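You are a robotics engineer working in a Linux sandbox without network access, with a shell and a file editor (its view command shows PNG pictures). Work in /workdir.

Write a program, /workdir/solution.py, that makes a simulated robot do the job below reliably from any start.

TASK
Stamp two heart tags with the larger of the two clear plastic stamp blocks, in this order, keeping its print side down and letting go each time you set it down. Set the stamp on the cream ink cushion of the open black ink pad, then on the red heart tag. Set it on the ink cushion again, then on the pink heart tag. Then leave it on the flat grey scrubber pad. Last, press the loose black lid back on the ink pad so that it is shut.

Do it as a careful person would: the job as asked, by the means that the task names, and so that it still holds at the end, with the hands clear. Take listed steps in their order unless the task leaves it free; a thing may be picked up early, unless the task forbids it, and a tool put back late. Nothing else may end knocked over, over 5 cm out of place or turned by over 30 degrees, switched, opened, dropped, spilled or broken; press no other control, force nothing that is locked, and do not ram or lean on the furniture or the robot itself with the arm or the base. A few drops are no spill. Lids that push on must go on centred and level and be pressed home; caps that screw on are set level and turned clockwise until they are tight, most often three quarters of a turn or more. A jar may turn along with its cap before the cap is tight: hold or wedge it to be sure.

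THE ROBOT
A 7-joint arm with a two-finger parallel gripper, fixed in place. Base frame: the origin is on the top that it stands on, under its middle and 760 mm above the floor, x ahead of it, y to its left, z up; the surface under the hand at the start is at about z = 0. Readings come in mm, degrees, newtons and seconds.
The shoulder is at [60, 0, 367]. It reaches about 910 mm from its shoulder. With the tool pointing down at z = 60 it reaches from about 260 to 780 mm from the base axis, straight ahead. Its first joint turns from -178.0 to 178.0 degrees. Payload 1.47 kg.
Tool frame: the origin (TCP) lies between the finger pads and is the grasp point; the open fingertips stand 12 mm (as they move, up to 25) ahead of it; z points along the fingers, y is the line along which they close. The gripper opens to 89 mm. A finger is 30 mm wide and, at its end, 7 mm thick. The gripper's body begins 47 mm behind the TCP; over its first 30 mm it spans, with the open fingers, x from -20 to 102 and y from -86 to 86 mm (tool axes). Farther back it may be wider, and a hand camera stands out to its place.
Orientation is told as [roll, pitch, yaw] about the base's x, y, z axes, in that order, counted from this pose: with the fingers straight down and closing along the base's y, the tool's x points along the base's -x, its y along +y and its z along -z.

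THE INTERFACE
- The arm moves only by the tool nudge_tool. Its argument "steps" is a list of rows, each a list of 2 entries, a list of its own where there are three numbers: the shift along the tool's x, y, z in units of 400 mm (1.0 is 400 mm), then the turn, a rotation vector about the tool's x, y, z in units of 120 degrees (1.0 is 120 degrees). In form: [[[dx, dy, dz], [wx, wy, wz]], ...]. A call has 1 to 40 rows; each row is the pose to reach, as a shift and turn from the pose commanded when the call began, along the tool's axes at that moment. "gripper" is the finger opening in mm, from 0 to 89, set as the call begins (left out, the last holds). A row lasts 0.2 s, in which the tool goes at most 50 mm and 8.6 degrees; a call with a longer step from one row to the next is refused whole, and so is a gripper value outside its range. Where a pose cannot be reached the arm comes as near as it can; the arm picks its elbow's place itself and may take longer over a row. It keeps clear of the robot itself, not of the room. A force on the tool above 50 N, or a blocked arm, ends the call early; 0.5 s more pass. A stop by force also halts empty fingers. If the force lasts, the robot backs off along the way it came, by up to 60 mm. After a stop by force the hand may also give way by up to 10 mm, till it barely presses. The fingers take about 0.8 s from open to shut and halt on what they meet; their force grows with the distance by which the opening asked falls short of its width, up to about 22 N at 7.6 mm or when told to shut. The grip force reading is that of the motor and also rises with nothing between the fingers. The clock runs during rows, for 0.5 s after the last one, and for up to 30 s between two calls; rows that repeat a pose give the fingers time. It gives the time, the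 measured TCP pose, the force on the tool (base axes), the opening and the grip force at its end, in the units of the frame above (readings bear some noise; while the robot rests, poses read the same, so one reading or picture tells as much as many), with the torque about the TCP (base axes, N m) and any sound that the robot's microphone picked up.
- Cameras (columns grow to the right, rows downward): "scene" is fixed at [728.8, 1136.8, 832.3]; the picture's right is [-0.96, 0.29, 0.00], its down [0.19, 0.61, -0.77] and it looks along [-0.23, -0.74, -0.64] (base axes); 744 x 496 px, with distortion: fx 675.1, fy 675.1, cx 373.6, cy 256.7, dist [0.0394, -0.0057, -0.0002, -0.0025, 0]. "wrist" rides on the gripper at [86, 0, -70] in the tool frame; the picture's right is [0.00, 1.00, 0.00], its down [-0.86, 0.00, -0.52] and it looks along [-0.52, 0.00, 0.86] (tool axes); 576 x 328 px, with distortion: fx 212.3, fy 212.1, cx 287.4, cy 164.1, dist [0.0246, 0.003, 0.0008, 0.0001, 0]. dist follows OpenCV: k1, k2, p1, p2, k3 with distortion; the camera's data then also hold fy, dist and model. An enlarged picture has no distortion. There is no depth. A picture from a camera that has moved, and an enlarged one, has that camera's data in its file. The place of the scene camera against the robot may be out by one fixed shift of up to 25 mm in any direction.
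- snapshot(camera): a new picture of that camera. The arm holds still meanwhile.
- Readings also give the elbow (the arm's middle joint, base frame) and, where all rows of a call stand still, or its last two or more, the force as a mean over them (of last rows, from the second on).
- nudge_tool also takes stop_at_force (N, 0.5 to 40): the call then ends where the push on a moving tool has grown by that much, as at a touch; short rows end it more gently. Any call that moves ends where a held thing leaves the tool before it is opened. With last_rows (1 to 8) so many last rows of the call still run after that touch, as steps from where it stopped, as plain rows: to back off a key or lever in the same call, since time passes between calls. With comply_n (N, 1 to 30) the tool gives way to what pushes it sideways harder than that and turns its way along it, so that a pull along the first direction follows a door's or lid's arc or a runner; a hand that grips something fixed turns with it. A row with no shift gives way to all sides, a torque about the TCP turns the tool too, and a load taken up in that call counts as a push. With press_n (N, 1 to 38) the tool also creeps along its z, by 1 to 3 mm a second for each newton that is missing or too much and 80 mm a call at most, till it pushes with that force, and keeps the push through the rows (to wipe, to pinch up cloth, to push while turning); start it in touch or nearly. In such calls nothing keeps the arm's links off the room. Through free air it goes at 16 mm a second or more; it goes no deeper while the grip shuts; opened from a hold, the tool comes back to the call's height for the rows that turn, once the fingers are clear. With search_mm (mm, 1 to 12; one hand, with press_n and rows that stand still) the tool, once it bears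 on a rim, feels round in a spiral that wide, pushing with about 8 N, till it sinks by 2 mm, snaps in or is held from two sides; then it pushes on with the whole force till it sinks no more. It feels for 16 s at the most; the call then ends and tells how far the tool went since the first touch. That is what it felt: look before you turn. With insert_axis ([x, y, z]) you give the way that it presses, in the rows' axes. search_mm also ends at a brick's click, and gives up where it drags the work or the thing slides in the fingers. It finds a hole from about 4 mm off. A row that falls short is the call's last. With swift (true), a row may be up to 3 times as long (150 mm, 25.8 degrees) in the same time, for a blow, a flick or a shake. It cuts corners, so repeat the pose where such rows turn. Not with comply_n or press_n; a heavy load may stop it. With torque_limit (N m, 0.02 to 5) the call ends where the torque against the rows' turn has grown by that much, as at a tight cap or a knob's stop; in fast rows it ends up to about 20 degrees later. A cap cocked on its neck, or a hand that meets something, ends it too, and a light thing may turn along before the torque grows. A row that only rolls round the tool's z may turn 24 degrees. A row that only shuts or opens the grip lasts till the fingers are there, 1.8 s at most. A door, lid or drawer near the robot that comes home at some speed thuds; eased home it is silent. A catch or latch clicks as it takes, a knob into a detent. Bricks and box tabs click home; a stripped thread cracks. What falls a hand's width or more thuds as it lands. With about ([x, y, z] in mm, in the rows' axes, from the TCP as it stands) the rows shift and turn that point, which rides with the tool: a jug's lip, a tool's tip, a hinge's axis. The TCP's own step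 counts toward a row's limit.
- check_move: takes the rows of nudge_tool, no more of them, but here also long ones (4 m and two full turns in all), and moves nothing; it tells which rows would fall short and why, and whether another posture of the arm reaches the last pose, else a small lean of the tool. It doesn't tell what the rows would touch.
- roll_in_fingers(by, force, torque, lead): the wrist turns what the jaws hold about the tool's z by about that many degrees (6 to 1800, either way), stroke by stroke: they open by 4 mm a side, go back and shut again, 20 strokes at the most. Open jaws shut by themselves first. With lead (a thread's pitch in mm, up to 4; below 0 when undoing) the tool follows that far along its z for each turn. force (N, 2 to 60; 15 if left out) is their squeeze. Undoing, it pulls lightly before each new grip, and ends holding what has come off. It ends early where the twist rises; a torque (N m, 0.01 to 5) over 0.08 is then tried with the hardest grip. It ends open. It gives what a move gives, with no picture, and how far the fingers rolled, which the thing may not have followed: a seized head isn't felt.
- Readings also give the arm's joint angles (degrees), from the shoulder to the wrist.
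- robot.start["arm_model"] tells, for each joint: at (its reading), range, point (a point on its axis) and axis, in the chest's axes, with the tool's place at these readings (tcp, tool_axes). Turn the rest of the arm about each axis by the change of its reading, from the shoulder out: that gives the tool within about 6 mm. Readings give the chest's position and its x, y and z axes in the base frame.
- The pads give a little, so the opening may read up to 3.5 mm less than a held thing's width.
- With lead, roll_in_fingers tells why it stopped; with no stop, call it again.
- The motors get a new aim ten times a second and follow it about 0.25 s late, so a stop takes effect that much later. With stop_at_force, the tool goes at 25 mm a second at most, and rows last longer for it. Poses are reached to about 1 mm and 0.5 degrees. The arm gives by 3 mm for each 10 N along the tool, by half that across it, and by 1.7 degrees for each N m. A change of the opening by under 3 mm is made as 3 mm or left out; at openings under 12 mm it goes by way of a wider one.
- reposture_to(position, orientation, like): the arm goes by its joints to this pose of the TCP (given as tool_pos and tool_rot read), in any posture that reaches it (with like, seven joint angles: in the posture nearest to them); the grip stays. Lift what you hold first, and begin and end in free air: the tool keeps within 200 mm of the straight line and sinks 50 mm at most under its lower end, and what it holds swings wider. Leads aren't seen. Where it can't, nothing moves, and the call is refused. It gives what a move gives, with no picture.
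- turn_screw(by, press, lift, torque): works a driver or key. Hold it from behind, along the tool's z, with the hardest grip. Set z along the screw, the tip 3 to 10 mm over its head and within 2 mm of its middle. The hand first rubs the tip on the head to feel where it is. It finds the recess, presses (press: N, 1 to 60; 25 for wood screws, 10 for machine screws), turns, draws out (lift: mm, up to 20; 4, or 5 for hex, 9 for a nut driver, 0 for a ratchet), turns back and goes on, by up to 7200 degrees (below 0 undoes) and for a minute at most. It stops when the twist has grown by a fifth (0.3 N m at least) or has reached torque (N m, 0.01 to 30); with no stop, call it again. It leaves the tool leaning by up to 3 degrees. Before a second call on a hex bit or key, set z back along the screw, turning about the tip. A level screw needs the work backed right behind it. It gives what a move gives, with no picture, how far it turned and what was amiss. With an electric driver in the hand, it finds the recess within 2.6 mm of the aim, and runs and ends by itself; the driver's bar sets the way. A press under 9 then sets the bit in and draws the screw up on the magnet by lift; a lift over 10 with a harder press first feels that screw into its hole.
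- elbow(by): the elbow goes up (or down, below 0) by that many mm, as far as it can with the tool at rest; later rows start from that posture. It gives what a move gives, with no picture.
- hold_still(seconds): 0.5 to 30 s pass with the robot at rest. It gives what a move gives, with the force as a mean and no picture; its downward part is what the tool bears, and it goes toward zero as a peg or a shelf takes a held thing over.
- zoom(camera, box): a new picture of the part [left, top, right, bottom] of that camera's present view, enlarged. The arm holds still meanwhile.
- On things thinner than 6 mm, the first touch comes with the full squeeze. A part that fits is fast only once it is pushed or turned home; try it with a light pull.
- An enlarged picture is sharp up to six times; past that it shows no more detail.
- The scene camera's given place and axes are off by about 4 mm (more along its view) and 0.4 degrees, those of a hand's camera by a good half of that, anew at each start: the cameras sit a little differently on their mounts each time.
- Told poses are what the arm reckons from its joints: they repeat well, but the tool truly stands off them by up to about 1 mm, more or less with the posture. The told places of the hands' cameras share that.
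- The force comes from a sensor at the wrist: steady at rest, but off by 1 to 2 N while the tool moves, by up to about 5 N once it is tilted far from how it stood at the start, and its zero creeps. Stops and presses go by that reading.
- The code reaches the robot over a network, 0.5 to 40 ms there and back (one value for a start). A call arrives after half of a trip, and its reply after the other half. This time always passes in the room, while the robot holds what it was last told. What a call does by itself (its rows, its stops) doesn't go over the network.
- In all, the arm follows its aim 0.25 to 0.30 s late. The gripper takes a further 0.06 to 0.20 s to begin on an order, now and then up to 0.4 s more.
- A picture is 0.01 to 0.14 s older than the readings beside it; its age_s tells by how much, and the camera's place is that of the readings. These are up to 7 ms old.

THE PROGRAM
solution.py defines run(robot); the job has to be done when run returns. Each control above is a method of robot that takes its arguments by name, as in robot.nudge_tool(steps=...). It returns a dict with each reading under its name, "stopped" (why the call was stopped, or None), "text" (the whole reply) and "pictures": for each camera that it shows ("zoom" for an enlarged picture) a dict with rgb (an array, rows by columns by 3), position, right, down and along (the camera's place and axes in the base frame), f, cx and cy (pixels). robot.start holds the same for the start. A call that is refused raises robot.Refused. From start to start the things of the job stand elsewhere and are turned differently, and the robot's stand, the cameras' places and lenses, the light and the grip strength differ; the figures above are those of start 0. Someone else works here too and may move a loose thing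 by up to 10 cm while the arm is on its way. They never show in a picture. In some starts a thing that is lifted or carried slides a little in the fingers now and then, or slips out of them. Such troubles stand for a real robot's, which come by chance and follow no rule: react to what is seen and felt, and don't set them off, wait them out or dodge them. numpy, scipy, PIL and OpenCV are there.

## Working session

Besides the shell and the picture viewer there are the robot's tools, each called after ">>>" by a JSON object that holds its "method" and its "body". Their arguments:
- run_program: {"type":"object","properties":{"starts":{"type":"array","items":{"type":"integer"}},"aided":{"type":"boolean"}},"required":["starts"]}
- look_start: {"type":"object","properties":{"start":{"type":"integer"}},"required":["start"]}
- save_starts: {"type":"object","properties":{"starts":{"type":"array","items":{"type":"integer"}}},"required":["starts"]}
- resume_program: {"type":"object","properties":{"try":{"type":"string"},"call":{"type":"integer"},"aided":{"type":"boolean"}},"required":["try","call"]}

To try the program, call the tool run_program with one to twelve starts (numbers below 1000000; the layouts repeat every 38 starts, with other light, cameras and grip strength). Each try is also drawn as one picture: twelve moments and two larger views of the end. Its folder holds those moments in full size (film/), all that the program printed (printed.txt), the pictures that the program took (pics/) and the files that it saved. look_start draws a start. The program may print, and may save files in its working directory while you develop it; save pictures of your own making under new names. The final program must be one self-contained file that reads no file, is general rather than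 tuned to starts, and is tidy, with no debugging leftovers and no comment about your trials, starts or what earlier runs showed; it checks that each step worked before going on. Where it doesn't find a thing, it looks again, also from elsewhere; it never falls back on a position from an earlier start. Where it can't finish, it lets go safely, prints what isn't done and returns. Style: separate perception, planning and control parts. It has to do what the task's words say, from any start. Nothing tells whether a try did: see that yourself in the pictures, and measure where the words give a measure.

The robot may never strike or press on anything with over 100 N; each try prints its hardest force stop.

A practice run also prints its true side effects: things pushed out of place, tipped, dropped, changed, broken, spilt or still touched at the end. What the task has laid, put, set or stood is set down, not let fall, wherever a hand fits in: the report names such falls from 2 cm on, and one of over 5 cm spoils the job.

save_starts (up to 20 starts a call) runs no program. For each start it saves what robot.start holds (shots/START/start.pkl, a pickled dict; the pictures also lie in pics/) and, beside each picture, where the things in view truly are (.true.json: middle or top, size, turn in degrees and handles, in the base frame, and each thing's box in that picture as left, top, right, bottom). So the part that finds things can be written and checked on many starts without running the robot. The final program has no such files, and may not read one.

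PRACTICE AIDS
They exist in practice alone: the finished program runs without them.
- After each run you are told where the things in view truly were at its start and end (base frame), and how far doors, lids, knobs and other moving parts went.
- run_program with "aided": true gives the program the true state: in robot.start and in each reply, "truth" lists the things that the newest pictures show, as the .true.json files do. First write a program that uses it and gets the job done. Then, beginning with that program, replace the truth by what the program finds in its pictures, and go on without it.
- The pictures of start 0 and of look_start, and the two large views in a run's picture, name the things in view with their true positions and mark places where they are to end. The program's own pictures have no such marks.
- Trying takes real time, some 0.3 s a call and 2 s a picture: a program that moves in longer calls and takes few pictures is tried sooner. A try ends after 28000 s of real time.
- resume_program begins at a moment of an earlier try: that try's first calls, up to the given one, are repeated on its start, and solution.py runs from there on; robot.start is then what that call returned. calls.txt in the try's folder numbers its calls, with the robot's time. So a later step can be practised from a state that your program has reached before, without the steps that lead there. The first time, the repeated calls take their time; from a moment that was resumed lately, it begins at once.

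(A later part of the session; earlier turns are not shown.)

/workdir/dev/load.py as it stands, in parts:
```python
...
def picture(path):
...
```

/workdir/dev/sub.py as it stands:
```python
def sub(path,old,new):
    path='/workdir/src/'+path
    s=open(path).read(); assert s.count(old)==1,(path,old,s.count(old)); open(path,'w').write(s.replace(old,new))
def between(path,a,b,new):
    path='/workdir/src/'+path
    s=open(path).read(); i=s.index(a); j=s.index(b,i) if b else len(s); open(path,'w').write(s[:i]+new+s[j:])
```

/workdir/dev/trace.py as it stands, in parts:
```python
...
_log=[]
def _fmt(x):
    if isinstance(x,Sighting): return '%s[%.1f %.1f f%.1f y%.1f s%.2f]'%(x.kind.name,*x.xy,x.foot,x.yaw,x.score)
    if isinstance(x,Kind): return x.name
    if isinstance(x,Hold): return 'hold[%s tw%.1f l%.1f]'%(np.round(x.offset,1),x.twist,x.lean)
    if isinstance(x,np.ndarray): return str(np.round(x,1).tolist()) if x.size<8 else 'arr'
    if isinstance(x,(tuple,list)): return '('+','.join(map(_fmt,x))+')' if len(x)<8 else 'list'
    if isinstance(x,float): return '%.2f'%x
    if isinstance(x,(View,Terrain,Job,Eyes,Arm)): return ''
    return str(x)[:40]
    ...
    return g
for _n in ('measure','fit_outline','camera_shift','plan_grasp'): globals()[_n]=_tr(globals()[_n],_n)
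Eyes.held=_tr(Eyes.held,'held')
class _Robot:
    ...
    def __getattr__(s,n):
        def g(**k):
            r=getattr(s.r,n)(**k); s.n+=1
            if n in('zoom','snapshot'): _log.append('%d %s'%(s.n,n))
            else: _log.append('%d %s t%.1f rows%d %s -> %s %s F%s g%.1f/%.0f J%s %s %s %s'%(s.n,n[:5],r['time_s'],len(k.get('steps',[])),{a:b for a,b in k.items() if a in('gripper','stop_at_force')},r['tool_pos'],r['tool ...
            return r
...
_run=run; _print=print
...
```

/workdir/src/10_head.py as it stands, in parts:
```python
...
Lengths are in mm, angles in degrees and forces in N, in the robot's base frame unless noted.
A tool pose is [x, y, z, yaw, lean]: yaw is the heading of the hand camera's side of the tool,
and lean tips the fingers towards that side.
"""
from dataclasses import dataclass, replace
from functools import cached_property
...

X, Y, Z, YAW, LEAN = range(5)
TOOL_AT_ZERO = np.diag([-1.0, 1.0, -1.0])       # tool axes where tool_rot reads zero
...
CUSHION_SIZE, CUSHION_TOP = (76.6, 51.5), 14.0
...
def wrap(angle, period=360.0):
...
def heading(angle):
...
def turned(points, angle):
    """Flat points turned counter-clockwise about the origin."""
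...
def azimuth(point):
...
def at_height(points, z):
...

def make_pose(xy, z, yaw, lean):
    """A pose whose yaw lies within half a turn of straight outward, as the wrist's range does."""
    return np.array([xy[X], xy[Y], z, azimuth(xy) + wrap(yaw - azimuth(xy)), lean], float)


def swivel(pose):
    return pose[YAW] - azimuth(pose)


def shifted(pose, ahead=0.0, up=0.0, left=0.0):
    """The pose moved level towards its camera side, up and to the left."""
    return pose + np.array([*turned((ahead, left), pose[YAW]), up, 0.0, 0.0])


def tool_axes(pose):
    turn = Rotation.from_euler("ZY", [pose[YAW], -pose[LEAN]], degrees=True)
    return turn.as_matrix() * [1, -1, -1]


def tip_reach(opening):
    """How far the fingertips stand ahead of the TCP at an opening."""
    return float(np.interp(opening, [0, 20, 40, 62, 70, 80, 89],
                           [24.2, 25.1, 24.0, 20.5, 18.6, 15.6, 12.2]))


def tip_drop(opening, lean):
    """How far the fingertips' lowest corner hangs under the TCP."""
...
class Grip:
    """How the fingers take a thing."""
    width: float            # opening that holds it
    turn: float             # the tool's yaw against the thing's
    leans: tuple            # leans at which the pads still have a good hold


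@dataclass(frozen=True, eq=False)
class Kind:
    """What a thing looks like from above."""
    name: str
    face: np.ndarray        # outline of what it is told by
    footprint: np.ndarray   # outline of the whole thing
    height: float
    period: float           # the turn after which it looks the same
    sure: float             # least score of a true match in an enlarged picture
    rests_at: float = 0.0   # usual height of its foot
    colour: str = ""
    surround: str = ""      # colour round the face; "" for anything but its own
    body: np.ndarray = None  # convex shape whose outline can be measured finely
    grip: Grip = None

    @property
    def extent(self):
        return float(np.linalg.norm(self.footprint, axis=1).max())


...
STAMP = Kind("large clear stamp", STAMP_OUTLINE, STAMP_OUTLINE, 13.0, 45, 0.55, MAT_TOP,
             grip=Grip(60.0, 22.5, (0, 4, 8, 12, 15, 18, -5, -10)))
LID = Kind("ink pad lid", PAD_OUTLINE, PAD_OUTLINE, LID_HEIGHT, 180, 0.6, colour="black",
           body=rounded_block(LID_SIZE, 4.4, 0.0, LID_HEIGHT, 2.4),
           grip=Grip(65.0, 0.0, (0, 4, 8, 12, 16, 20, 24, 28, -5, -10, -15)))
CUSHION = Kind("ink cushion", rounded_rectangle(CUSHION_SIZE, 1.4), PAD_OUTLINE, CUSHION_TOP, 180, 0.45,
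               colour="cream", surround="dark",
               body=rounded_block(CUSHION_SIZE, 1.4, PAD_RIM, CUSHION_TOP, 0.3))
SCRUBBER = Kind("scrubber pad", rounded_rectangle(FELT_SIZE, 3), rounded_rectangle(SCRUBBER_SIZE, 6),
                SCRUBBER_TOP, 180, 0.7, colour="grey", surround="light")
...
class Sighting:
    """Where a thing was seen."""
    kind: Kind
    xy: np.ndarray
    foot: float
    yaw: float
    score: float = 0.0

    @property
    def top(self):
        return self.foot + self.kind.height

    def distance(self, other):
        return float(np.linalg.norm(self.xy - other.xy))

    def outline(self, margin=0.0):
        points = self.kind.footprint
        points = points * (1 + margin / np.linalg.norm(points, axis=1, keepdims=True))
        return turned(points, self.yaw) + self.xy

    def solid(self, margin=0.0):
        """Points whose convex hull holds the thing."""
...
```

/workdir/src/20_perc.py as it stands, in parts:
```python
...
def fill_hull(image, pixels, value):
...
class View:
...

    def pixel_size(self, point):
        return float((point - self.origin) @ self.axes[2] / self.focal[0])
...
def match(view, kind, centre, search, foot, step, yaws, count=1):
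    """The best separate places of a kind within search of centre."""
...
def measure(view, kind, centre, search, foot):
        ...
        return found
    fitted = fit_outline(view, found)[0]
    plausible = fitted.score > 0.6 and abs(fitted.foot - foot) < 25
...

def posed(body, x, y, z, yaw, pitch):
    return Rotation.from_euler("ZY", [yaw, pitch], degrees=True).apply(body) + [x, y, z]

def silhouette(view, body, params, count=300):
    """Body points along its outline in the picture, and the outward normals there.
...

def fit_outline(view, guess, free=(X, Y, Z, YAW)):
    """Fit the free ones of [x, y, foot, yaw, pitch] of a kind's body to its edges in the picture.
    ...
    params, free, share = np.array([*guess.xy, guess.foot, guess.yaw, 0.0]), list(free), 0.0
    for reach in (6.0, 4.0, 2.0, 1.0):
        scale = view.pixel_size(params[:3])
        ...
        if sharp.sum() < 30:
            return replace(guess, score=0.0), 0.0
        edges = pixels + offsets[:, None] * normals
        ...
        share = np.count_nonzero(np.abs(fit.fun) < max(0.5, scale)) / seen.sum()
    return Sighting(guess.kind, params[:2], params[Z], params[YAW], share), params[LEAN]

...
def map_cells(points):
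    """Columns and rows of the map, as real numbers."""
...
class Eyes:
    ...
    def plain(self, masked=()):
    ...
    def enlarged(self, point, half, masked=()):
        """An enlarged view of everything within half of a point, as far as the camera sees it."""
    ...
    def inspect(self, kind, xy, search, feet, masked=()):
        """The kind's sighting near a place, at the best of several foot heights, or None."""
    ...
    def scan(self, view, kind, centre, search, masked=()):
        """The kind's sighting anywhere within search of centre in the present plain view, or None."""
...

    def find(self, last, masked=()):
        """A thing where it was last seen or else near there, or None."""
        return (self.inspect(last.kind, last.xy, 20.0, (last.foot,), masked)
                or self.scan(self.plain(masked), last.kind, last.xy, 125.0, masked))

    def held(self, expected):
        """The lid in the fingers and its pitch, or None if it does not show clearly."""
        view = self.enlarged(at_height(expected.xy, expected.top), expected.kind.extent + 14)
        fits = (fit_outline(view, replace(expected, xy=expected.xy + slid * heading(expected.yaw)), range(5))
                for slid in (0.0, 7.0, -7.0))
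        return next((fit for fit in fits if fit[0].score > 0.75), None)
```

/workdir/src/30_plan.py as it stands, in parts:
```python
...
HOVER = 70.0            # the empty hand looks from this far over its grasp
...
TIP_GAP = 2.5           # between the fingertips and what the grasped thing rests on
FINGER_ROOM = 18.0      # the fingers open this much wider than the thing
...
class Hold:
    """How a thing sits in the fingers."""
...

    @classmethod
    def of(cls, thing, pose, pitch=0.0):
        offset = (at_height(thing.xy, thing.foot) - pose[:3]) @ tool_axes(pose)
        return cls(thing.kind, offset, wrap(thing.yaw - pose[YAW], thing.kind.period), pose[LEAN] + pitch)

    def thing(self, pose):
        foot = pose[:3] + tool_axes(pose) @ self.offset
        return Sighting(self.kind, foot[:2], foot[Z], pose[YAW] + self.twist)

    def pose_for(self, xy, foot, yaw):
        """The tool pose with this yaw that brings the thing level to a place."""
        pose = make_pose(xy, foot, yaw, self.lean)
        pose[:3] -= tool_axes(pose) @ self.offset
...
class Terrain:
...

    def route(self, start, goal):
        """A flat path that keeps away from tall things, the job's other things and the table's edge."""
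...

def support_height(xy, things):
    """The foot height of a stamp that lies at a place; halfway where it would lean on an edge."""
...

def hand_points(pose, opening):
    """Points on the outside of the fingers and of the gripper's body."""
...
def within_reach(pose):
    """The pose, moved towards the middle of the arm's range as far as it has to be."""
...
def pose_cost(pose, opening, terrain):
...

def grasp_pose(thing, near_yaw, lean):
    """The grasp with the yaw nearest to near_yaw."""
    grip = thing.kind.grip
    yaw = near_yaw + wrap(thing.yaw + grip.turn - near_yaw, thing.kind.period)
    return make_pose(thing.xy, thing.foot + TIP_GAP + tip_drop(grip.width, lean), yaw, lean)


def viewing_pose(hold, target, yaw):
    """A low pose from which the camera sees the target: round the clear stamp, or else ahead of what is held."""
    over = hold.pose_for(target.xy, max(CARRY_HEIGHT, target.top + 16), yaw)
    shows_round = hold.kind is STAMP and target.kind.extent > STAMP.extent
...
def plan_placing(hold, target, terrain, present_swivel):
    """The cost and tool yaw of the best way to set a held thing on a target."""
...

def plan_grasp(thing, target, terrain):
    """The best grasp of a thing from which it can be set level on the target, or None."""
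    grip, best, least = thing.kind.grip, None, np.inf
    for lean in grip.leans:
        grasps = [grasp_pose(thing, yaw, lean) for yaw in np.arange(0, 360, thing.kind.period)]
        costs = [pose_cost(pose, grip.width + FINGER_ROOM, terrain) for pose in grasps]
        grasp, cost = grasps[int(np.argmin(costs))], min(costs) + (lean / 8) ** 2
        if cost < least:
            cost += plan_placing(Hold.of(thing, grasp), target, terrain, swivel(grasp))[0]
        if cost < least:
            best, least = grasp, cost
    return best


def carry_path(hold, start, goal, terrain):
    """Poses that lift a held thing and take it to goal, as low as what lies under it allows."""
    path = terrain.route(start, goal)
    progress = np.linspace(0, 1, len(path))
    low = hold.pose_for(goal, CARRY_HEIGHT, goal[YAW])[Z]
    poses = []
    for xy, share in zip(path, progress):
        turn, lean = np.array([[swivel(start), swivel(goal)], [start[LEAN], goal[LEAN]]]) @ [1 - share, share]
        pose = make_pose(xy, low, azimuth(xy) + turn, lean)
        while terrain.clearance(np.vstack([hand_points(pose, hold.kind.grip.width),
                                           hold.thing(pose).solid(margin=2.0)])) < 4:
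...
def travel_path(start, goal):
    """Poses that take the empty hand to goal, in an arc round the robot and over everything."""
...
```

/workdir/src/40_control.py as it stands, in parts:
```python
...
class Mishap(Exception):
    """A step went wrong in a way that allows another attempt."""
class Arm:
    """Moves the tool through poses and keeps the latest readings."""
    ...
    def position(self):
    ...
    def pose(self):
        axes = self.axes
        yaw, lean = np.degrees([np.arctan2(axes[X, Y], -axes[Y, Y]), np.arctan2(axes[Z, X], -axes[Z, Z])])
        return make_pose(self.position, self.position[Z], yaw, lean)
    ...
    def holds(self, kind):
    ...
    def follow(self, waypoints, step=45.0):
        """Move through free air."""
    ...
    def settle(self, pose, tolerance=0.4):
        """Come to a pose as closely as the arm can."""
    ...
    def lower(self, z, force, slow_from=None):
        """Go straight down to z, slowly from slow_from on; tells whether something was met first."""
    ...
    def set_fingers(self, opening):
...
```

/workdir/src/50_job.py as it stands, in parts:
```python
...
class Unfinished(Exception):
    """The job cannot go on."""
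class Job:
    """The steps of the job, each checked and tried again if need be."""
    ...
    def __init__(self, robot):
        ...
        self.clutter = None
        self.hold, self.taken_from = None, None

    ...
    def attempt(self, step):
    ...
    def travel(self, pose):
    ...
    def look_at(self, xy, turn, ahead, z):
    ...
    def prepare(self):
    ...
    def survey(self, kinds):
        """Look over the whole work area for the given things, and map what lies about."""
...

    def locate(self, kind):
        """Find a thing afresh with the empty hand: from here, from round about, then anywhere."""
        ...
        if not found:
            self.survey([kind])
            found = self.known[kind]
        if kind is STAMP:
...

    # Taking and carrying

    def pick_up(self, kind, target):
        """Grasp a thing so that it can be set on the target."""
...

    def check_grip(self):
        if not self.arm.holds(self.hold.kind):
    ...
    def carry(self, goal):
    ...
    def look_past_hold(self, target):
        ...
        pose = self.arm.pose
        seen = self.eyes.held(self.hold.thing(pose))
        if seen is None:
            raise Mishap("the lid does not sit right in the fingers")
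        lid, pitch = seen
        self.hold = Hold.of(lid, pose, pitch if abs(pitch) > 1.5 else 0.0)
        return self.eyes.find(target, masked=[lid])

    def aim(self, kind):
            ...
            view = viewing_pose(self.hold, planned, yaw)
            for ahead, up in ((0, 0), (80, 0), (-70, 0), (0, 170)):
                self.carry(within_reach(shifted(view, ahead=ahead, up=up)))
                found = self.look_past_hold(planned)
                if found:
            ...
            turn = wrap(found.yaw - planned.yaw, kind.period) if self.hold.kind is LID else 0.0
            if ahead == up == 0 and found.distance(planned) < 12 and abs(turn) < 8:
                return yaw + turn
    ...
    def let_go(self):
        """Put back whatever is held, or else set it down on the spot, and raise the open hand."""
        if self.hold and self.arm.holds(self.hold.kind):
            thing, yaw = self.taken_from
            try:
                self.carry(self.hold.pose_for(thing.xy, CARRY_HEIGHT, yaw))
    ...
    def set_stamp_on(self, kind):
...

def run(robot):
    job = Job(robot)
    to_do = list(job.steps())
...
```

View /tmp/a.png

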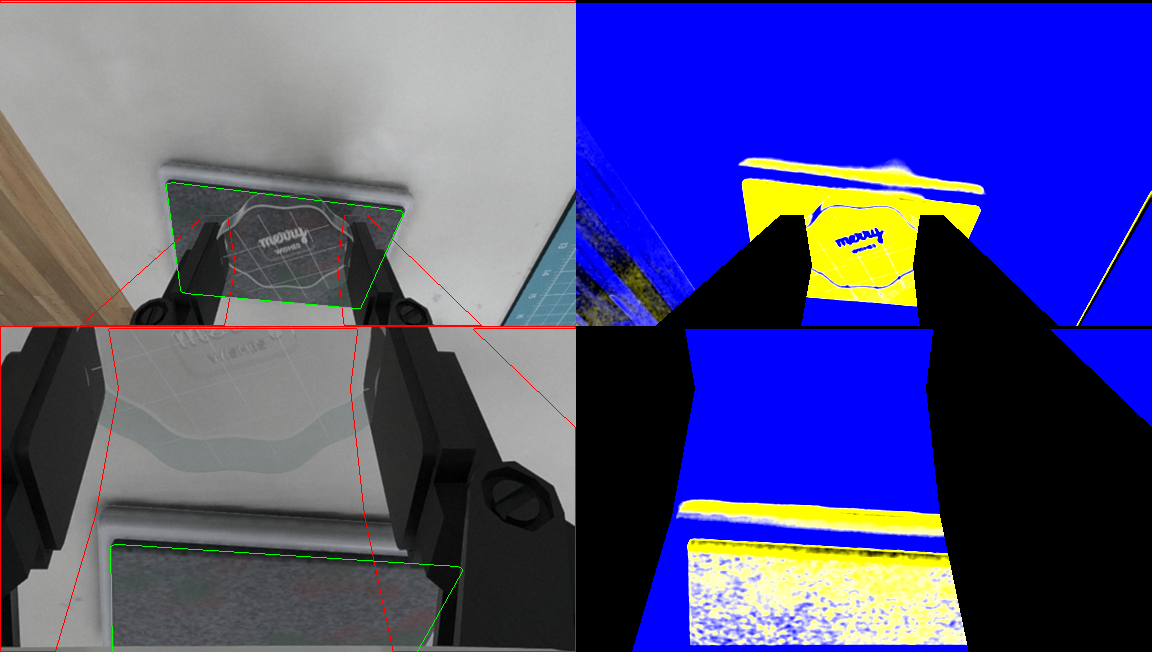

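```bash
cd /workdir && cp -r src /tmp/src_v2 && python3 - <<'E'
import sys; sys.path.insert(0,'dev')
from sub import *
# ---------------- head
sub('10_head.py','''A tool pose is [x, y, z, yaw, lean]: yaw is the heading of the hand camera's side of the tool,
and lean tips the fingers towards that side.
"""
''','''A tool pose is [x, y, z, yaw, lean, roll]: yaw is the heading of the hand camera's side of the
tool, lean tips the fingers towards that side and roll tips them to the left of it.
"""
from copy import copy
''')
sub('10_head.py','X, Y, Z, YAW, LEAN = range(5)','X, Y, Z, YAW, LEAN, ROLL = range(6)')
between('10_head.py','def make_pose','def swivel','''def tipping(tilt):
    """The turn by a level rotation vector [x, y], as a matrix."""
    return Rotation.from_rotvec([*tilt, 0.0], degrees=True).as_matrix()


def make_pose(xy, z, yaw, lean, roll=0.0):
    """A pose whose yaw lies within half a turn of straight outward, as the wrist's range does."""
    return np.array([xy[X], xy[Y], z, azimuth(xy) + wrap(yaw - azimuth(xy)), lean, roll], float)


''')
sub('10_head.py','up, 0.0, 0.0])','up, 0.0, 0.0, 0.0])')
between('10_head.py','def tool_axes','def tip_reach','''def tool_axes(pose):
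    turn = Rotation.from_euler("ZYX", [pose[YAW], -pose[LEAN], pose[ROLL]], degrees=True)
    return turn.as_matrix() * [1, -1, -1]


def pose_from(position, axes):
    yaw, pitch, roll = Rotation.from_matrix(axes * [1, -1, -1]).as_euler("ZYX", degrees=True)
    return make_pose(position, position[Z], yaw, -pitch, roll)


''')
sub('10_head.py','''    leans: tuple            # leans at which the pads still have a good hold
''','''    leans: tuple            # leans at which the pads still have a good hold
    belly: float = 0.0      # height of the underside over the foot
''')
sub('10_head.py','(0, 4, 8, 12, 15, 18, -5, -10)))','(0, 4, 8, 12, 15, 18, -5, -10), 3.0))')
sub('10_head.py','''    score: float = 0.0

''','''    score: float = 0.0
    tilt: tuple = (0.0, 0.0)    # level rotation vector by which it leans

    @property
    def base(self):
        return at_height(self.xy, self.foot)

    @property
    def leaning(self):
        return np.hypot(*self.tilt) > 4

''')
# ---------------- perception
sub('20_perc.py','''    def pixel_size(self''','''    def tipped(self, pivot, tilt):
        """The same view in a frame in which what leans by tilt about the pivot lies level."""
        view = copy(self)
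        view.origin, view.axes = pivot + (self.origin - pivot) @ tipping(tilt), self.axes @ tipping(tilt)
        return view

    def pixel_size(self''')
sub('20_perc.py','fitted = fit_outline(view, found)[0]','fitted = fit_outline(view, found)')
between('20_perc.py','def posed(','def silhouette','''def match_tipped(view, guess, search, step, yaws):
    """The best match in the slanted plane of a guess's foot."""
    found = match(view.tipped(guess.base, guess.tilt), guess.kind, guess.xy, search, guess.foot, step, yaws)[0]
    base = guess.base + tipping(guess.tilt) @ (found.base - guess.base)
    return replace(found, xy=base[:2], foot=base[Z], tilt=guess.tilt)


def refine_tilt(view, guess):
    """The best match near a guess, with height and tilt free."""
    def trial(values):
        return match_tipped(view, replace(guess, foot=values[0], tilt=tuple(values[1:])), 9.0, 0.6,
                            guess.yaw + np.array([-4.0, 0.0, 4.0]))

    start = np.array([guess.foot, *guess.tilt])
    options = {"initial_simplex": start + 5 * np.eye(4, 3) - 1.25, "maxfev": 50}
    return trial(optimize.minimize(lambda values: -trial(values).score, start, method="Nelder-Mead",
                                   options=options).x)


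def measure_leaning(view, kind, centre, search):
    """The best match of a thing that may lie on something or lean on its edge."""
    lies = [(foot, (0.0, 0.0)) for foot in (kind.rests_at, CUSHION_TOP)]
    lies += [(9.0, tuple(angle * heading(way))) for angle in (10, 20) for way in range(0, 360, 45)]
    rough = [match_tipped(view, Sighting(kind, centre, foot, 0.0, 0.0, tilt), search, 1.5 if kind.colour else 0.8,
                          np.linspace(0, kind.period, 24 if kind.colour else 6, endpoint=False))
             for foot, tilt in lies]
    rough = sorted((seen for seen in rough if seen.score > 0.6 * kind.sure), key=lambda seen: -seen.score)
    fine = [refine_tilt(view, seen) for seen in rough[:2]] if kind.body is None else [
        fit_outline(view, seen, upright=False) for seen in rough[:6]]
    fine = [seen for seen in fine if -5 < seen.foot < 30 and np.hypot(*seen.tilt) < 35]
    return max(fine, key=lambda seen: seen.score, default=Sighting(kind, centre, 0.0, 0.0))


def posed(body, x, y, z, yaw, *tilt):
    return np.column_stack([turned(body[:, :2], yaw), body[:, Z]]) @ tipping(tilt).T + [x, y, z]


''')
between('20_perc.py','def fit_outline','    for reach in (6.0','''def fit_outline(view, guess, upright=True):
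    """Fit the place, the yaw and, unless it is upright, the tilt of a body to its edges in the picture.

    The result is scored by the share of the visible outline that lies on an edge.
    """
    body, sign = guess.kind.body, -1 if guess.kind.surround == "dark" else 1
    params, free, share = np.array([*guess.base, guess.yaw, *guess.tilt]), slice(4 if upright else 6), 0.0
''')
sub('20_perc.py','return replace(guess, score=0.0), 0.0','return replace(guess, score=0.0)')
sub('20_perc.py','params[YAW], share), params[LEAN]','params[YAW], share, tuple(params[4:]))')
between('20_perc.py','    def find(self',None,'''    def find(self, last, masked=()):
        """A thing where it was last seen or else near there, or None."""
        return (self.inspect(last.kind, last.xy, 30.0, (last.foot,), masked)
                or self.scan(self.plain(masked), last.kind, last.xy, 125.0, masked))

    def find_leaning(self, last):
        """A thing near where it was last seen, however it lies, or None."""
        view = self.enlarged(at_height(last.xy, CUSHION_TOP), last.kind.extent + 45)
        found = measure_leaning(view, last.kind, last.xy, 45.0)
        return found if found.score >= last.kind.sure else None

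    def held(self, expected):
        """The lid in the fingers, or None if it does not show clearly."""
        view = self.enlarged(at_height(expected.xy, expected.top), expected.kind.extent + 14)
        fits = (fit_outline(view, replace(expected, xy=expected.xy + slid * heading(expected.yaw)), upright=False)
                for slid in (0.0, 7.0, -7.0))
        return next((fit for fit in fits if fit.score > 0.75), None)


''')
# ---------------- planning
between('30_plan.py','    @classmethod\n    def of','    def thing(self','''    @classmethod
    def of(cls, thing, pose):
        axes = tool_axes(pose)
        up = tipping(thing.tilt)[:, Z] @ axes
        return cls(thing.kind, (thing.base - pose[:3]) @ axes, wrap(thing.yaw - pose[YAW], thing.kind.period),
                   np.degrees(np.arctan2(up[X], -up[Z])))

    def squared(self):
        """The hold once the closing jaws have centred and turned the thing."""
        return replace(self, offset=self.offset * [1, 0, 1], twist=-self.kind.grip.turn)

''')
sub('30_plan.py','''    def route(self''','''    def support(self, thing):
        """The height of the flat surface under a thing, or None if it lies over an edge."""
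        under = self.heights[fill_hull(np.zeros(self.heights.shape, np.uint8), map_cells(thing.outline(-4.0)), 1) > 0]
        return float(under.max()) if np.ptp(under) < 4 else None

    def route(self''')
between('30_plan.py','def support_height','def hand_points','')
between('30_plan.py','def grasp_pose','def viewing_pose','''def grasp_pose(thing, near_yaw, lean):
    """The grasp with the yaw nearest to near_yaw; it tips with a thing that leans."""
    grip = thing.kind.grip
    yaw = near_yaw + wrap(thing.yaw + grip.turn - near_yaw, thing.kind.period)
    height = TIP_GAP + tip_drop(grip.width, lean) + (grip.belly if thing.leaning else 0.0)
    turn = tipping(thing.tilt)
    return pose_from(thing.base + height * turn[:, Z], turn @ tool_axes(make_pose(thing.xy, 0.0, yaw, lean)))


''')
between('30_plan.py','def plan_grasp','def carry_path','''def plan_grasp(thing, target, terrain):
    """Yaw and lean of the best grasp of a thing from which it can be set level on the target, or None."""
    grip, best, least = thing.kind.grip, None, np.inf
    for lean in grip.leans:
        grasps = [grasp_pose(thing, yaw, lean) for yaw in thing.yaw + grip.turn + np.arange(0, 360, thing.kind.period)]
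        costs = [pose_cost(pose, grip.width + FINGER_ROOM, terrain) + (pose[ROLL] / 4) ** 2 for pose in grasps]
        grasp, cost = grasps[int(np.argmin(costs))], min(costs) + (lean / 8) ** 2
        if cost < least:
            cost += plan_placing(Hold.of(thing, grasp).squared(), target, terrain, swivel(grasp))[0]
        if cost < least:
            best, least = (grasp[YAW], lean), cost
    return best


''')
sub('30_plan.py','''    progress = np.linspace(0, 1, len(path))
''','')
sub('30_plan.py','''    for xy, share in zip(path, progress):
        turn, lean = np.array([[swivel(start), swivel(goal)], [start[LEAN], goal[LEAN]]]) @ [1 - share, share]
        pose = make_pose(xy, low, azimuth(xy) + turn, lean)
''','''    for xy, turn in zip(path, np.linspace(swivel(start), swivel(goal), len(path))):
        pose = within_reach(make_pose(xy, low, azimuth(xy) + turn, hold.lean))
''')
# ---------------- control
between('40_control.py','        axes = self.axes\n        yaw, lean','\n    @property\n    def opening','        return pose_from(self.position, self.axes)\n')
# ---------------- job
between('50_job.py','    def locate(self','    # Taking and carrying','''    def spot(self, last):
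        """A thing near where it was last seen, from where the empty hand is now, or None."""
        if not last.kind.grip:
            return self.eyes.find(last)
        terrain = self.terrain(last.kind)
        leaning = self.eyes.find_leaning(last) if terrain.support(last) is None else None
        found = leaning or self.eyes.find(last)
        if found and not leaning and terrain.support(found) is None:
            leaning = self.eyes.find_leaning(found)
        if leaning or not found:
            return leaning or self.eyes.find_leaning(last)
        foot = terrain.support(found) or found.foot
        if last.kind is STAMP and abs(foot - found.foot) > 2:
            return self.eyes.inspect(STAMP, found.xy, 20.0, (foot,)) or found
        return found

    def locate(self, kind):
        """Find a thing afresh with the empty hand: from here, from round about, then anywhere."""
        last = self.known[kind]
        found = self.spot(last)
        for turn, ahead, z in ((50, 20, 140), (-50, -70, 140), (0, 40, 240)):
            if not found:
                self.look_at(last.xy, turn, ahead, z)
                found = self.spot(last)
        if found:
            self.known[kind] = found
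        else:
            self.survey([kind])
        return self.known[kind]

''')
between('50_job.py','    def pick_up','    def check_grip','''    def hover_over(self, kind, target):
        """Bring the open hand over a thing, so that it can be taken to the target; gives the grasp."""
        self.arm.set_fingers(kind.grip.width + FINGER_ROOM)
        for _ in range(4):
            planned = self.known[kind]
            plan = plan_grasp(planned, self.known[target], self.terrain(kind, CUSHION if kind is LID else None))
            if plan is None:
                raise Unfinished(f"the {kind.name} or the {target.name} is out of reach")
            self.travel(shifted(grasp_pose(planned, *plan), up=HOVER))
            thing = self.locate(kind)
            if (thing.distance(planned) < 10 and abs(wrap(thing.yaw - planned.yaw, kind.period)) < 12
                    and np.linalg.norm(np.subtract(thing.tilt, planned.tilt)) < 6):
                return grasp_pose(thing, *plan)
        raise Mishap(f"the {kind.name} is never where it was just seen")

    def pick_up(self, kind, target):
        grasp, thing = self.hover_over(kind, target), self.known[kind]
        self.arm.set_fingers(kind.grip.width + FINGER_ROOM)
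        self.arm.follow([*travel_path(self.arm.pose, shifted(grasp, up=HOVER)), shifted(grasp, up=35)])
        self.arm.settle(shifted(grasp, up=20), tolerance=1.0)
        if self.arm.lower(grasp[Z], force=6.0):
            raise Mishap(f"the fingers met something on their way round the {kind.name}")
        seen = None if thing.leaning else self.eyes.inspect(kind, thing.xy, 40.0, (thing.foot,))
        if seen and seen.distance(thing) > 6:
            self.known[kind] = seen
            raise Mishap(f"the {kind.name} has been moved")
        self.arm.set_fingers(Arm.SHUT_ON_THING)
        if not self.arm.holds(kind):
            raise Mishap(f"the fingers missed the {kind.name}")
        self.hold = Hold.of(thing, self.arm.pose).squared()
        if self.terrain(kind).support(thing) or kind not in self.taken_from:
            self.taken_from[kind] = thing, grasp[YAW]

''')
sub('50_job.py','self.hold, self.taken_from = None, None','self.hold, self.taken_from = None, {}')
sub('50_job.py','thing, yaw = self.taken_from\n','thing, yaw = self.taken_from[self.hold.kind]\n')
sub('50_job.py','''        seen = self.eyes.held(self.hold.thing(pose))
        if seen is None:
            raise Mishap("the lid does not sit right in the fingers")
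        lid, pitch = seen
        self.hold = Hold.of(lid, pose, pitch if abs(pitch) > 1.5 else 0.0)
''','''        lid = self.eyes.held(self.hold.thing(pose))
        if lid is None:
            raise Mishap("the lid does not sit right in the fingers")
        seen = Hold.of(lid, pose)
        self.hold = seen if abs(seen.lean - self.hold.lean) > 1.5 else replace(seen, lean=self.hold.lean)
''')
sub('50_job.py','''            for ahead, up in ((0, 0), (80, 0), (-70, 0), (0, 170)):
                self.carry(within_reach(shifted(view, ahead=ahead, up=up)))
''','''            for ahead in (0, -85, 70):
                self.carry(within_reach(shifted(view, ahead=ahead)))
''')
sub('50_job.py','''                self.survey([kind])
                raise Mishap(f"the {kind.name} was not''','''                self.look_at(planned.xy, 0, 0, 200.0)
                self.locate(kind)
                raise Mishap(f"the {kind.name} was not''')
sub('50_job.py','if ahead == up == 0 and','if ahead == 0 and')
E
python3 - <<'E'
s=open('/workdir/dev/trace.py').read()
s=s.replace("""return '%s[%.1f %.1f f%.1f y%.1f s%.2f]'%(x.kind.name,*x.xy,x.foot,x.yaw,x.score)""","""return '%s[%.1f %.1f f%.1f y%.1f%s s%.2f]'%(x.kind.name,*x.xy,x.foot,x.yaw,' t%.1f,%.1f'%tuple(x.tilt) if any(x.tilt) else '',x.score)""")
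s=s.replace("('measure','fit_outline'","('measure','measure_leaning','fit_outline'")
s=s.replace("def run(robot):\n    try: _run(","def run(robot):\n    try: globals().get('_exp',_run)(")
s=s.replace("            if n in('zoom','snapshot'): _log","            s.truth=r.get('truth') or getattr(s,'truth',None)\n            if n in('zoom','snapshot'): _log")
s=s.replace("s.n=0","s.n=0; s.truth=None")
open('/workdir/dev/trace.py','w').write(s)
E
cat > dev/exp_drop.py <<'E'

def _truth(robot,name):
    for t in robot.truth or []:
        if t['name']==name: return {k:t[k] for k in t if k in('centre','yaw','tilt','tilted')}
def _exp(robot):
    job=Job(robot); job.prepare()
    rng=np.random.default_rng(int(abs(robot.start['tool_pos'][0]*10)))
    _lo=Job.locate
    def locate(self,kind):
        r=_lo(self,kind); _log.append('## seen %s truth %s'%(_fmt(r),_truth(robot,kind.name))); return r
    Job.locate=locate
    def drop(kind,target,local):
        job.attempt(lambda: job.pick_up(kind,target))
        t=job.known[target]; xy=t.xy+turned(local,t.yaw)
        yaw=plan_placing(job.hold,t,job.terrain(kind,target),swivel(job.arm.pose))[1]
        job.carry(within_reach(job.hold.pose_for(xy,30,yaw+(rng.uniform(-15,15) if kind is LID else 0))))
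        job.arm.set_fingers(89); job.let_go()
        job.known[kind]=replace(job.known[kind],xy=xy+rng.normal(0,10,2))
        _log.append('## DROP %s on %s at %s'%(kind.name,target.name,local))
    try:
        if DROPS=='stamp':
            for target,half in ((CUSHION,(47,32.5)),(SCRUBBER,(70,50))):
                for d in (-4,4,13,22):
                    s=1 if rng.random()<.5 else 0
                    inward=np.sign(-turned(heading(azimuth(job.known[target].xy)),-job.known[target].yaw)[s]) if target is CUSHION else rng.choice([-1,1])
                    local=np.array([rng.uniform(-20,20)]*2); local[s]=inward*(half[s]+d)
                    drop(STAMP,target,np.round(local))
            job.attempt(lambda: job.set_stamp_on(SCRUBBER))
        else:
            inward=np.sign(-turned(heading(azimuth(job.known[CUSHION].xy)),-job.known[CUSHION].yaw))
            for local in ((50,0),(75,8),(20,4),(10,40),(0,55),(4,3)):
                drop(LID,CUSHION,inward*local)
            job.attempt(job.shut_pad)
    finally: job.let_go()
E
./build.sh dev; (echo "DROPS='stamp'"; cat dev/exp_drop.py) >> solution.py
```

```text
1306 solution.py
```

>>> {"method": "run_program", "body": {"starts": [2,4,7], "aided": true}}

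```text
start 2: the program ran to its end; ended at 256 s after 154 calls; force stops 0; side effects: none; picture: runs/011_start2/film.png
truly, at the start (base frame, mm): large clear stamp middle [581.0, 107.0, 10.0], turned -58.0 degrees; watermark ink pad middle [467.0, 508.0, 7.0], turned -117.0 degrees; heart tag middle [678.0, 38.0, 3.0], turned -114.0 degrees; heart tag middle [538.0, 253.0, 3.0], turned -135.0 degrees; stamp scrubber middle [339.0, 364.0, 7.0], turned 62.0 degrees; heat tool switch middle [496.0, 32.0, 32.0], turned to -0.0 degrees (shut 0.0, open -22.0); heat tool middle [504.0, -8.0, 32.0], turned -35.0 degrees; wire stand middle [557.0, -46.0, 13.0], turned to -0.0 degrees (shut 0.0, open 62.0); craft mat middle [636.0, 71.0, 2.0], turned -135.0 degrees; cross-lock tweezers middle [471.0, -104.0, 10.0], turned -51.0 degrees; right powder box latch middle [676.0, 150.0, 51.0], turned to -0.0 degrees (shut 0.0, open 100.0); tweezer arm middle [454.0, -96.0, 8.0], turned to -0.0 degrees (shut 0.0, open 4.0); heart tag middle [729.0, -93.0, 3.0], turned -126.0 degrees; powder box lid middle [706.0, 238.0, 55.0], turned -108.0 degrees; gift tag middle [608.0, -205.0, 3.0], turned -143.0 degrees; gift tag middle [559.0, -233.0, 3.0], turned -129.0 degrees
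truly, at the end (base frame, mm): large clear stamp middle [259.0, 354.0, 21.0], turned 157.0 degrees; watermark ink pad middle [468.0, 508.0, 7.0], turned -117.0 degrees; heart tag middle [678.0, 38.0, 3.0], turned -114.0 degrees; stamp scrubber middle [260.0, 354.0, 7.0], turned 63.0 degrees; ink pad lid middle [290.0, 177.0, 6.0], turned -135.0 degrees; heat tool switch middle [496.0, 32.0, 32.0], turned to -0.0 degrees (shut 0.0, open -22.0); heat tool middle [504.0, -8.0, 32.0], turned -35.0 degrees
truly, parts that move: heat tool switch turns from 0 (shut) to -22 (open) degrees: -0 at the start, -0 to -0 on the way, -0 at the end; wire stand turns from 0 (shut) to 62 (open) degrees: -0 at the start, -0 to -0 on the way, -0 at the end; right powder box latch turns from 0 (shut) to 100 (open) degrees: -0 at the start, -0 to -0 on the way, -0 at the end; tweezer arm turns from 0 (shut) to 4 (open) degrees: -0 at the start, -0 to -0 on the way, -0 at the end; left powder box latch turns from 0 (shut) to 100 (open) degrees: -0 at the start, -0 to -0 on the way, -0 at the end

start 4: the program ran to its end; ended at 254 s after 148 calls; force stops 0; side effects: none; picture: runs/011_start4/film.png
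truly, at the start (base frame, mm): large clear stamp middle [526.0, 156.0, 10.0], turned 167.0 degrees; watermark ink pad middle [503.0, 483.0, 7.0], turned -8.0 degrees; heart tag middle [678.0, 38.0, 3.0], turned -114.0 degrees; heart tag middle [538.0, 253.0, 3.0], turned -135.0 degrees; stamp scrubber middle [405.0, 332.0, 7.0], turned 87.0 degrees; heat tool switch middle [496.0, 32.0, 32.0], turned to -0.0 degrees (shut 0.0, open -22.0); heat tool middle [504.0, -8.0, 32.0], turned -35.0 degrees; wire stand middle [557.0, -46.0, 13.0], turned to -0.0 degrees (shut 0.0, open 62.0); craft mat middle [636.0, 71.0, 2.0], turned -135.0 degrees; cross-lock tweezers middle [471.0, -104.0, 10.0], turned -51.0 degrees; tweezer arm middle [454.0, -96.0, 8.0], turned to -0.0 degrees (shut 0.0, open 4.0); right powder box latch middle [676.0, 150.0, 51.0], turned to -0.0 degrees (shut 0.0, open 100.0); heart tag middle [729.0, -93.0, 3.0], turned -126.0 degrees; powder box lid middle [706.0, 238.0, 55.0], turned -108.0 degrees; gift tag middle [608.0, -205.0, 3.0], turned -143.0 degrees; gift tag middle [559.0, -233.0, 3.0], turned -129.0 degrees
truly, at the end (base frame, mm): large clear stamp middle [407.0, 331.0, 21.0], turned -39.0 degrees; watermark ink pad middle [504.0, 483.0, 7.0], turned -8.0 degrees; heart tag middle [678.0, 38.0, 3.0], turned -114.0 degrees; heart tag middle [538.0, 253.0, 3.0], turned -135.0 degrees; stamp scrubber middle [405.0, 332.0, 7.0], turned 87.0 degrees; ink pad lid middle [290.0, 177.0, 6.0], turned -135.0 degrees; powder box lid middle [706.0, 238.0, 55.0], turned -108.0 degrees; heat tool switch middle [496.0, 32.0, 32.0], turned to -0.0 degrees (shut 0.0, open -22.0); embossing powder box middle [706.0, 238.0, 29.0], turned -108.0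 degrees; left powder box latch middle [735.0, 326.0, 51.0], turned to -0.0 degrees (shut 0.0, open 100.0); heat tool middle [504.0, -8.0, 32.0], turned -35.0 degrees; craft mat middle [636.0, 71.0, 2.0], turned -135.0 degrees; wire stand middle [557.0, -46.0, 13.0], turned to -0.0 degrees (shut 0.0, open 62.0); brush cap middle [773.0, 512.0, 11.0], turned -136.0 degrees; anti-static powder brush middle [750.0, 562.0, 15.0], turned -135.0 degrees; teaspoon middle [806.0, 382.0, 7.0], turned -43.0 degrees
truly, parts that move: heat tool switch turns from 0 (shut) to -22 (open) degrees: -0 at the start, -0 to -0 on the way, -0 at the end; wire stand turns from 0 (shut) to 62 (open) degrees: -0 at the start, -0 to -0 on the way, -0 at the end; tweezer arm turns from 0 (shut) to 4 (open) degrees: -0 at the start, -0 to -0 on the way, -0 at the end; right powder box latch turns from 0 (shut) to 100 (open) degrees: -0 at the start, -0 to -0 on the way, -0 at the end; left powder box latch turns from 0 (shut) to 100 (open) degrees: -0 at the start, -0 to -0 on the way, -0 at the end

start 7: the program ran to its end; ended at 248 s after 146 calls; force stops 0; side effects: none; picture: runs/011_start7/film.png
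truly, at the start (base frame, mm): large clear stamp middle [473.0, 115.0, 10.0], turned 154.0 degrees; watermark ink pad middle [433.0, 428.0, 7.0], turned 155.0 degrees; heart tag middle [643.0, 2.0, 3.0], turned -114.0 degrees; heart tag middle [502.0, 218.0, 3.0], turned -135.0 degrees; stamp scrubber middle [250.0, 347.0, 7.0], turned -162.0 degrees; heat tool switch middle [460.0, -3.0, 32.0], turned to -0.0 degrees (shut 0.0, open -22.0); heat tool middle [468.0, -43.0, 32.0], turned -35.0 degrees; right powder box latch middle [641.0, 115.0, 51.0], turned to -0.0 degrees (shut 0.0, open 100.0); wire stand middle [522.0, -81.0, 13.0], turned to -0.0 degrees (shut 0.0, open 62.0); craft mat middle [601.0, 35.0, 2.0], turned -135.0 degrees; cross-lock tweezers middle [436.0, -140.0, 10.0], turned -51.0 degrees; powder box lid middle [670.0, 203.0, 55.0], turned -108.0 degrees; tweezer arm middle [419.0, -132.0, 8.0], turned to -0.0 degrees (shut 0.0, open 4.0); heart tag middle [693.0, -128.0, 3.0], turned -126.0 degrees; embossing powder box middle [670.0, 203.0, 29.0], turned -108.0 degrees; gift tag middle [573.0, -240.0, 3.0], turned -143.0 degrees
truly, at the end (base frame, mm): large clear stamp middle [249.0, 348.0, 21.0], turned 143.0 degrees; watermark ink pad middle [435.0, 430.0, 7.0], turned 156.0 degrees; heart tag middle [643.0, 2.0, 3.0], turned -114.0 degrees; heart tag middle [502.0, 218.0, 3.0], turned -135.0 degrees; stamp scrubber middle [250.0, 347.0, 7.0], turned -162.0 degrees; ink pad lid middle [255.0, 141.0, 6.0], turned -135.0 degrees
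truly, parts that move: heat tool switch turns from 0 (shut) to -22 (open) degrees: -0 at the start, -0 to -0 on the way, -0 at the end; right powder box latch turns from 0 (shut) to 100 (open) degrees: -0 at the start, -0 to -0 on the way, -0 at the end; wire stand turns from 0 (shut) to 62 (open) degrees: -0 at the start, -0 to -0 on the way, -0 at the end; tweezer arm turns from 0 (shut) to 4 (open) degrees: -0 at the start, -0 to -0 on the way, -0 at the end; left powder box latch turns from 0 (shut) to 100 (open) degrees: -0 at the start, -0 to -0 on the way, -0 at the end
```

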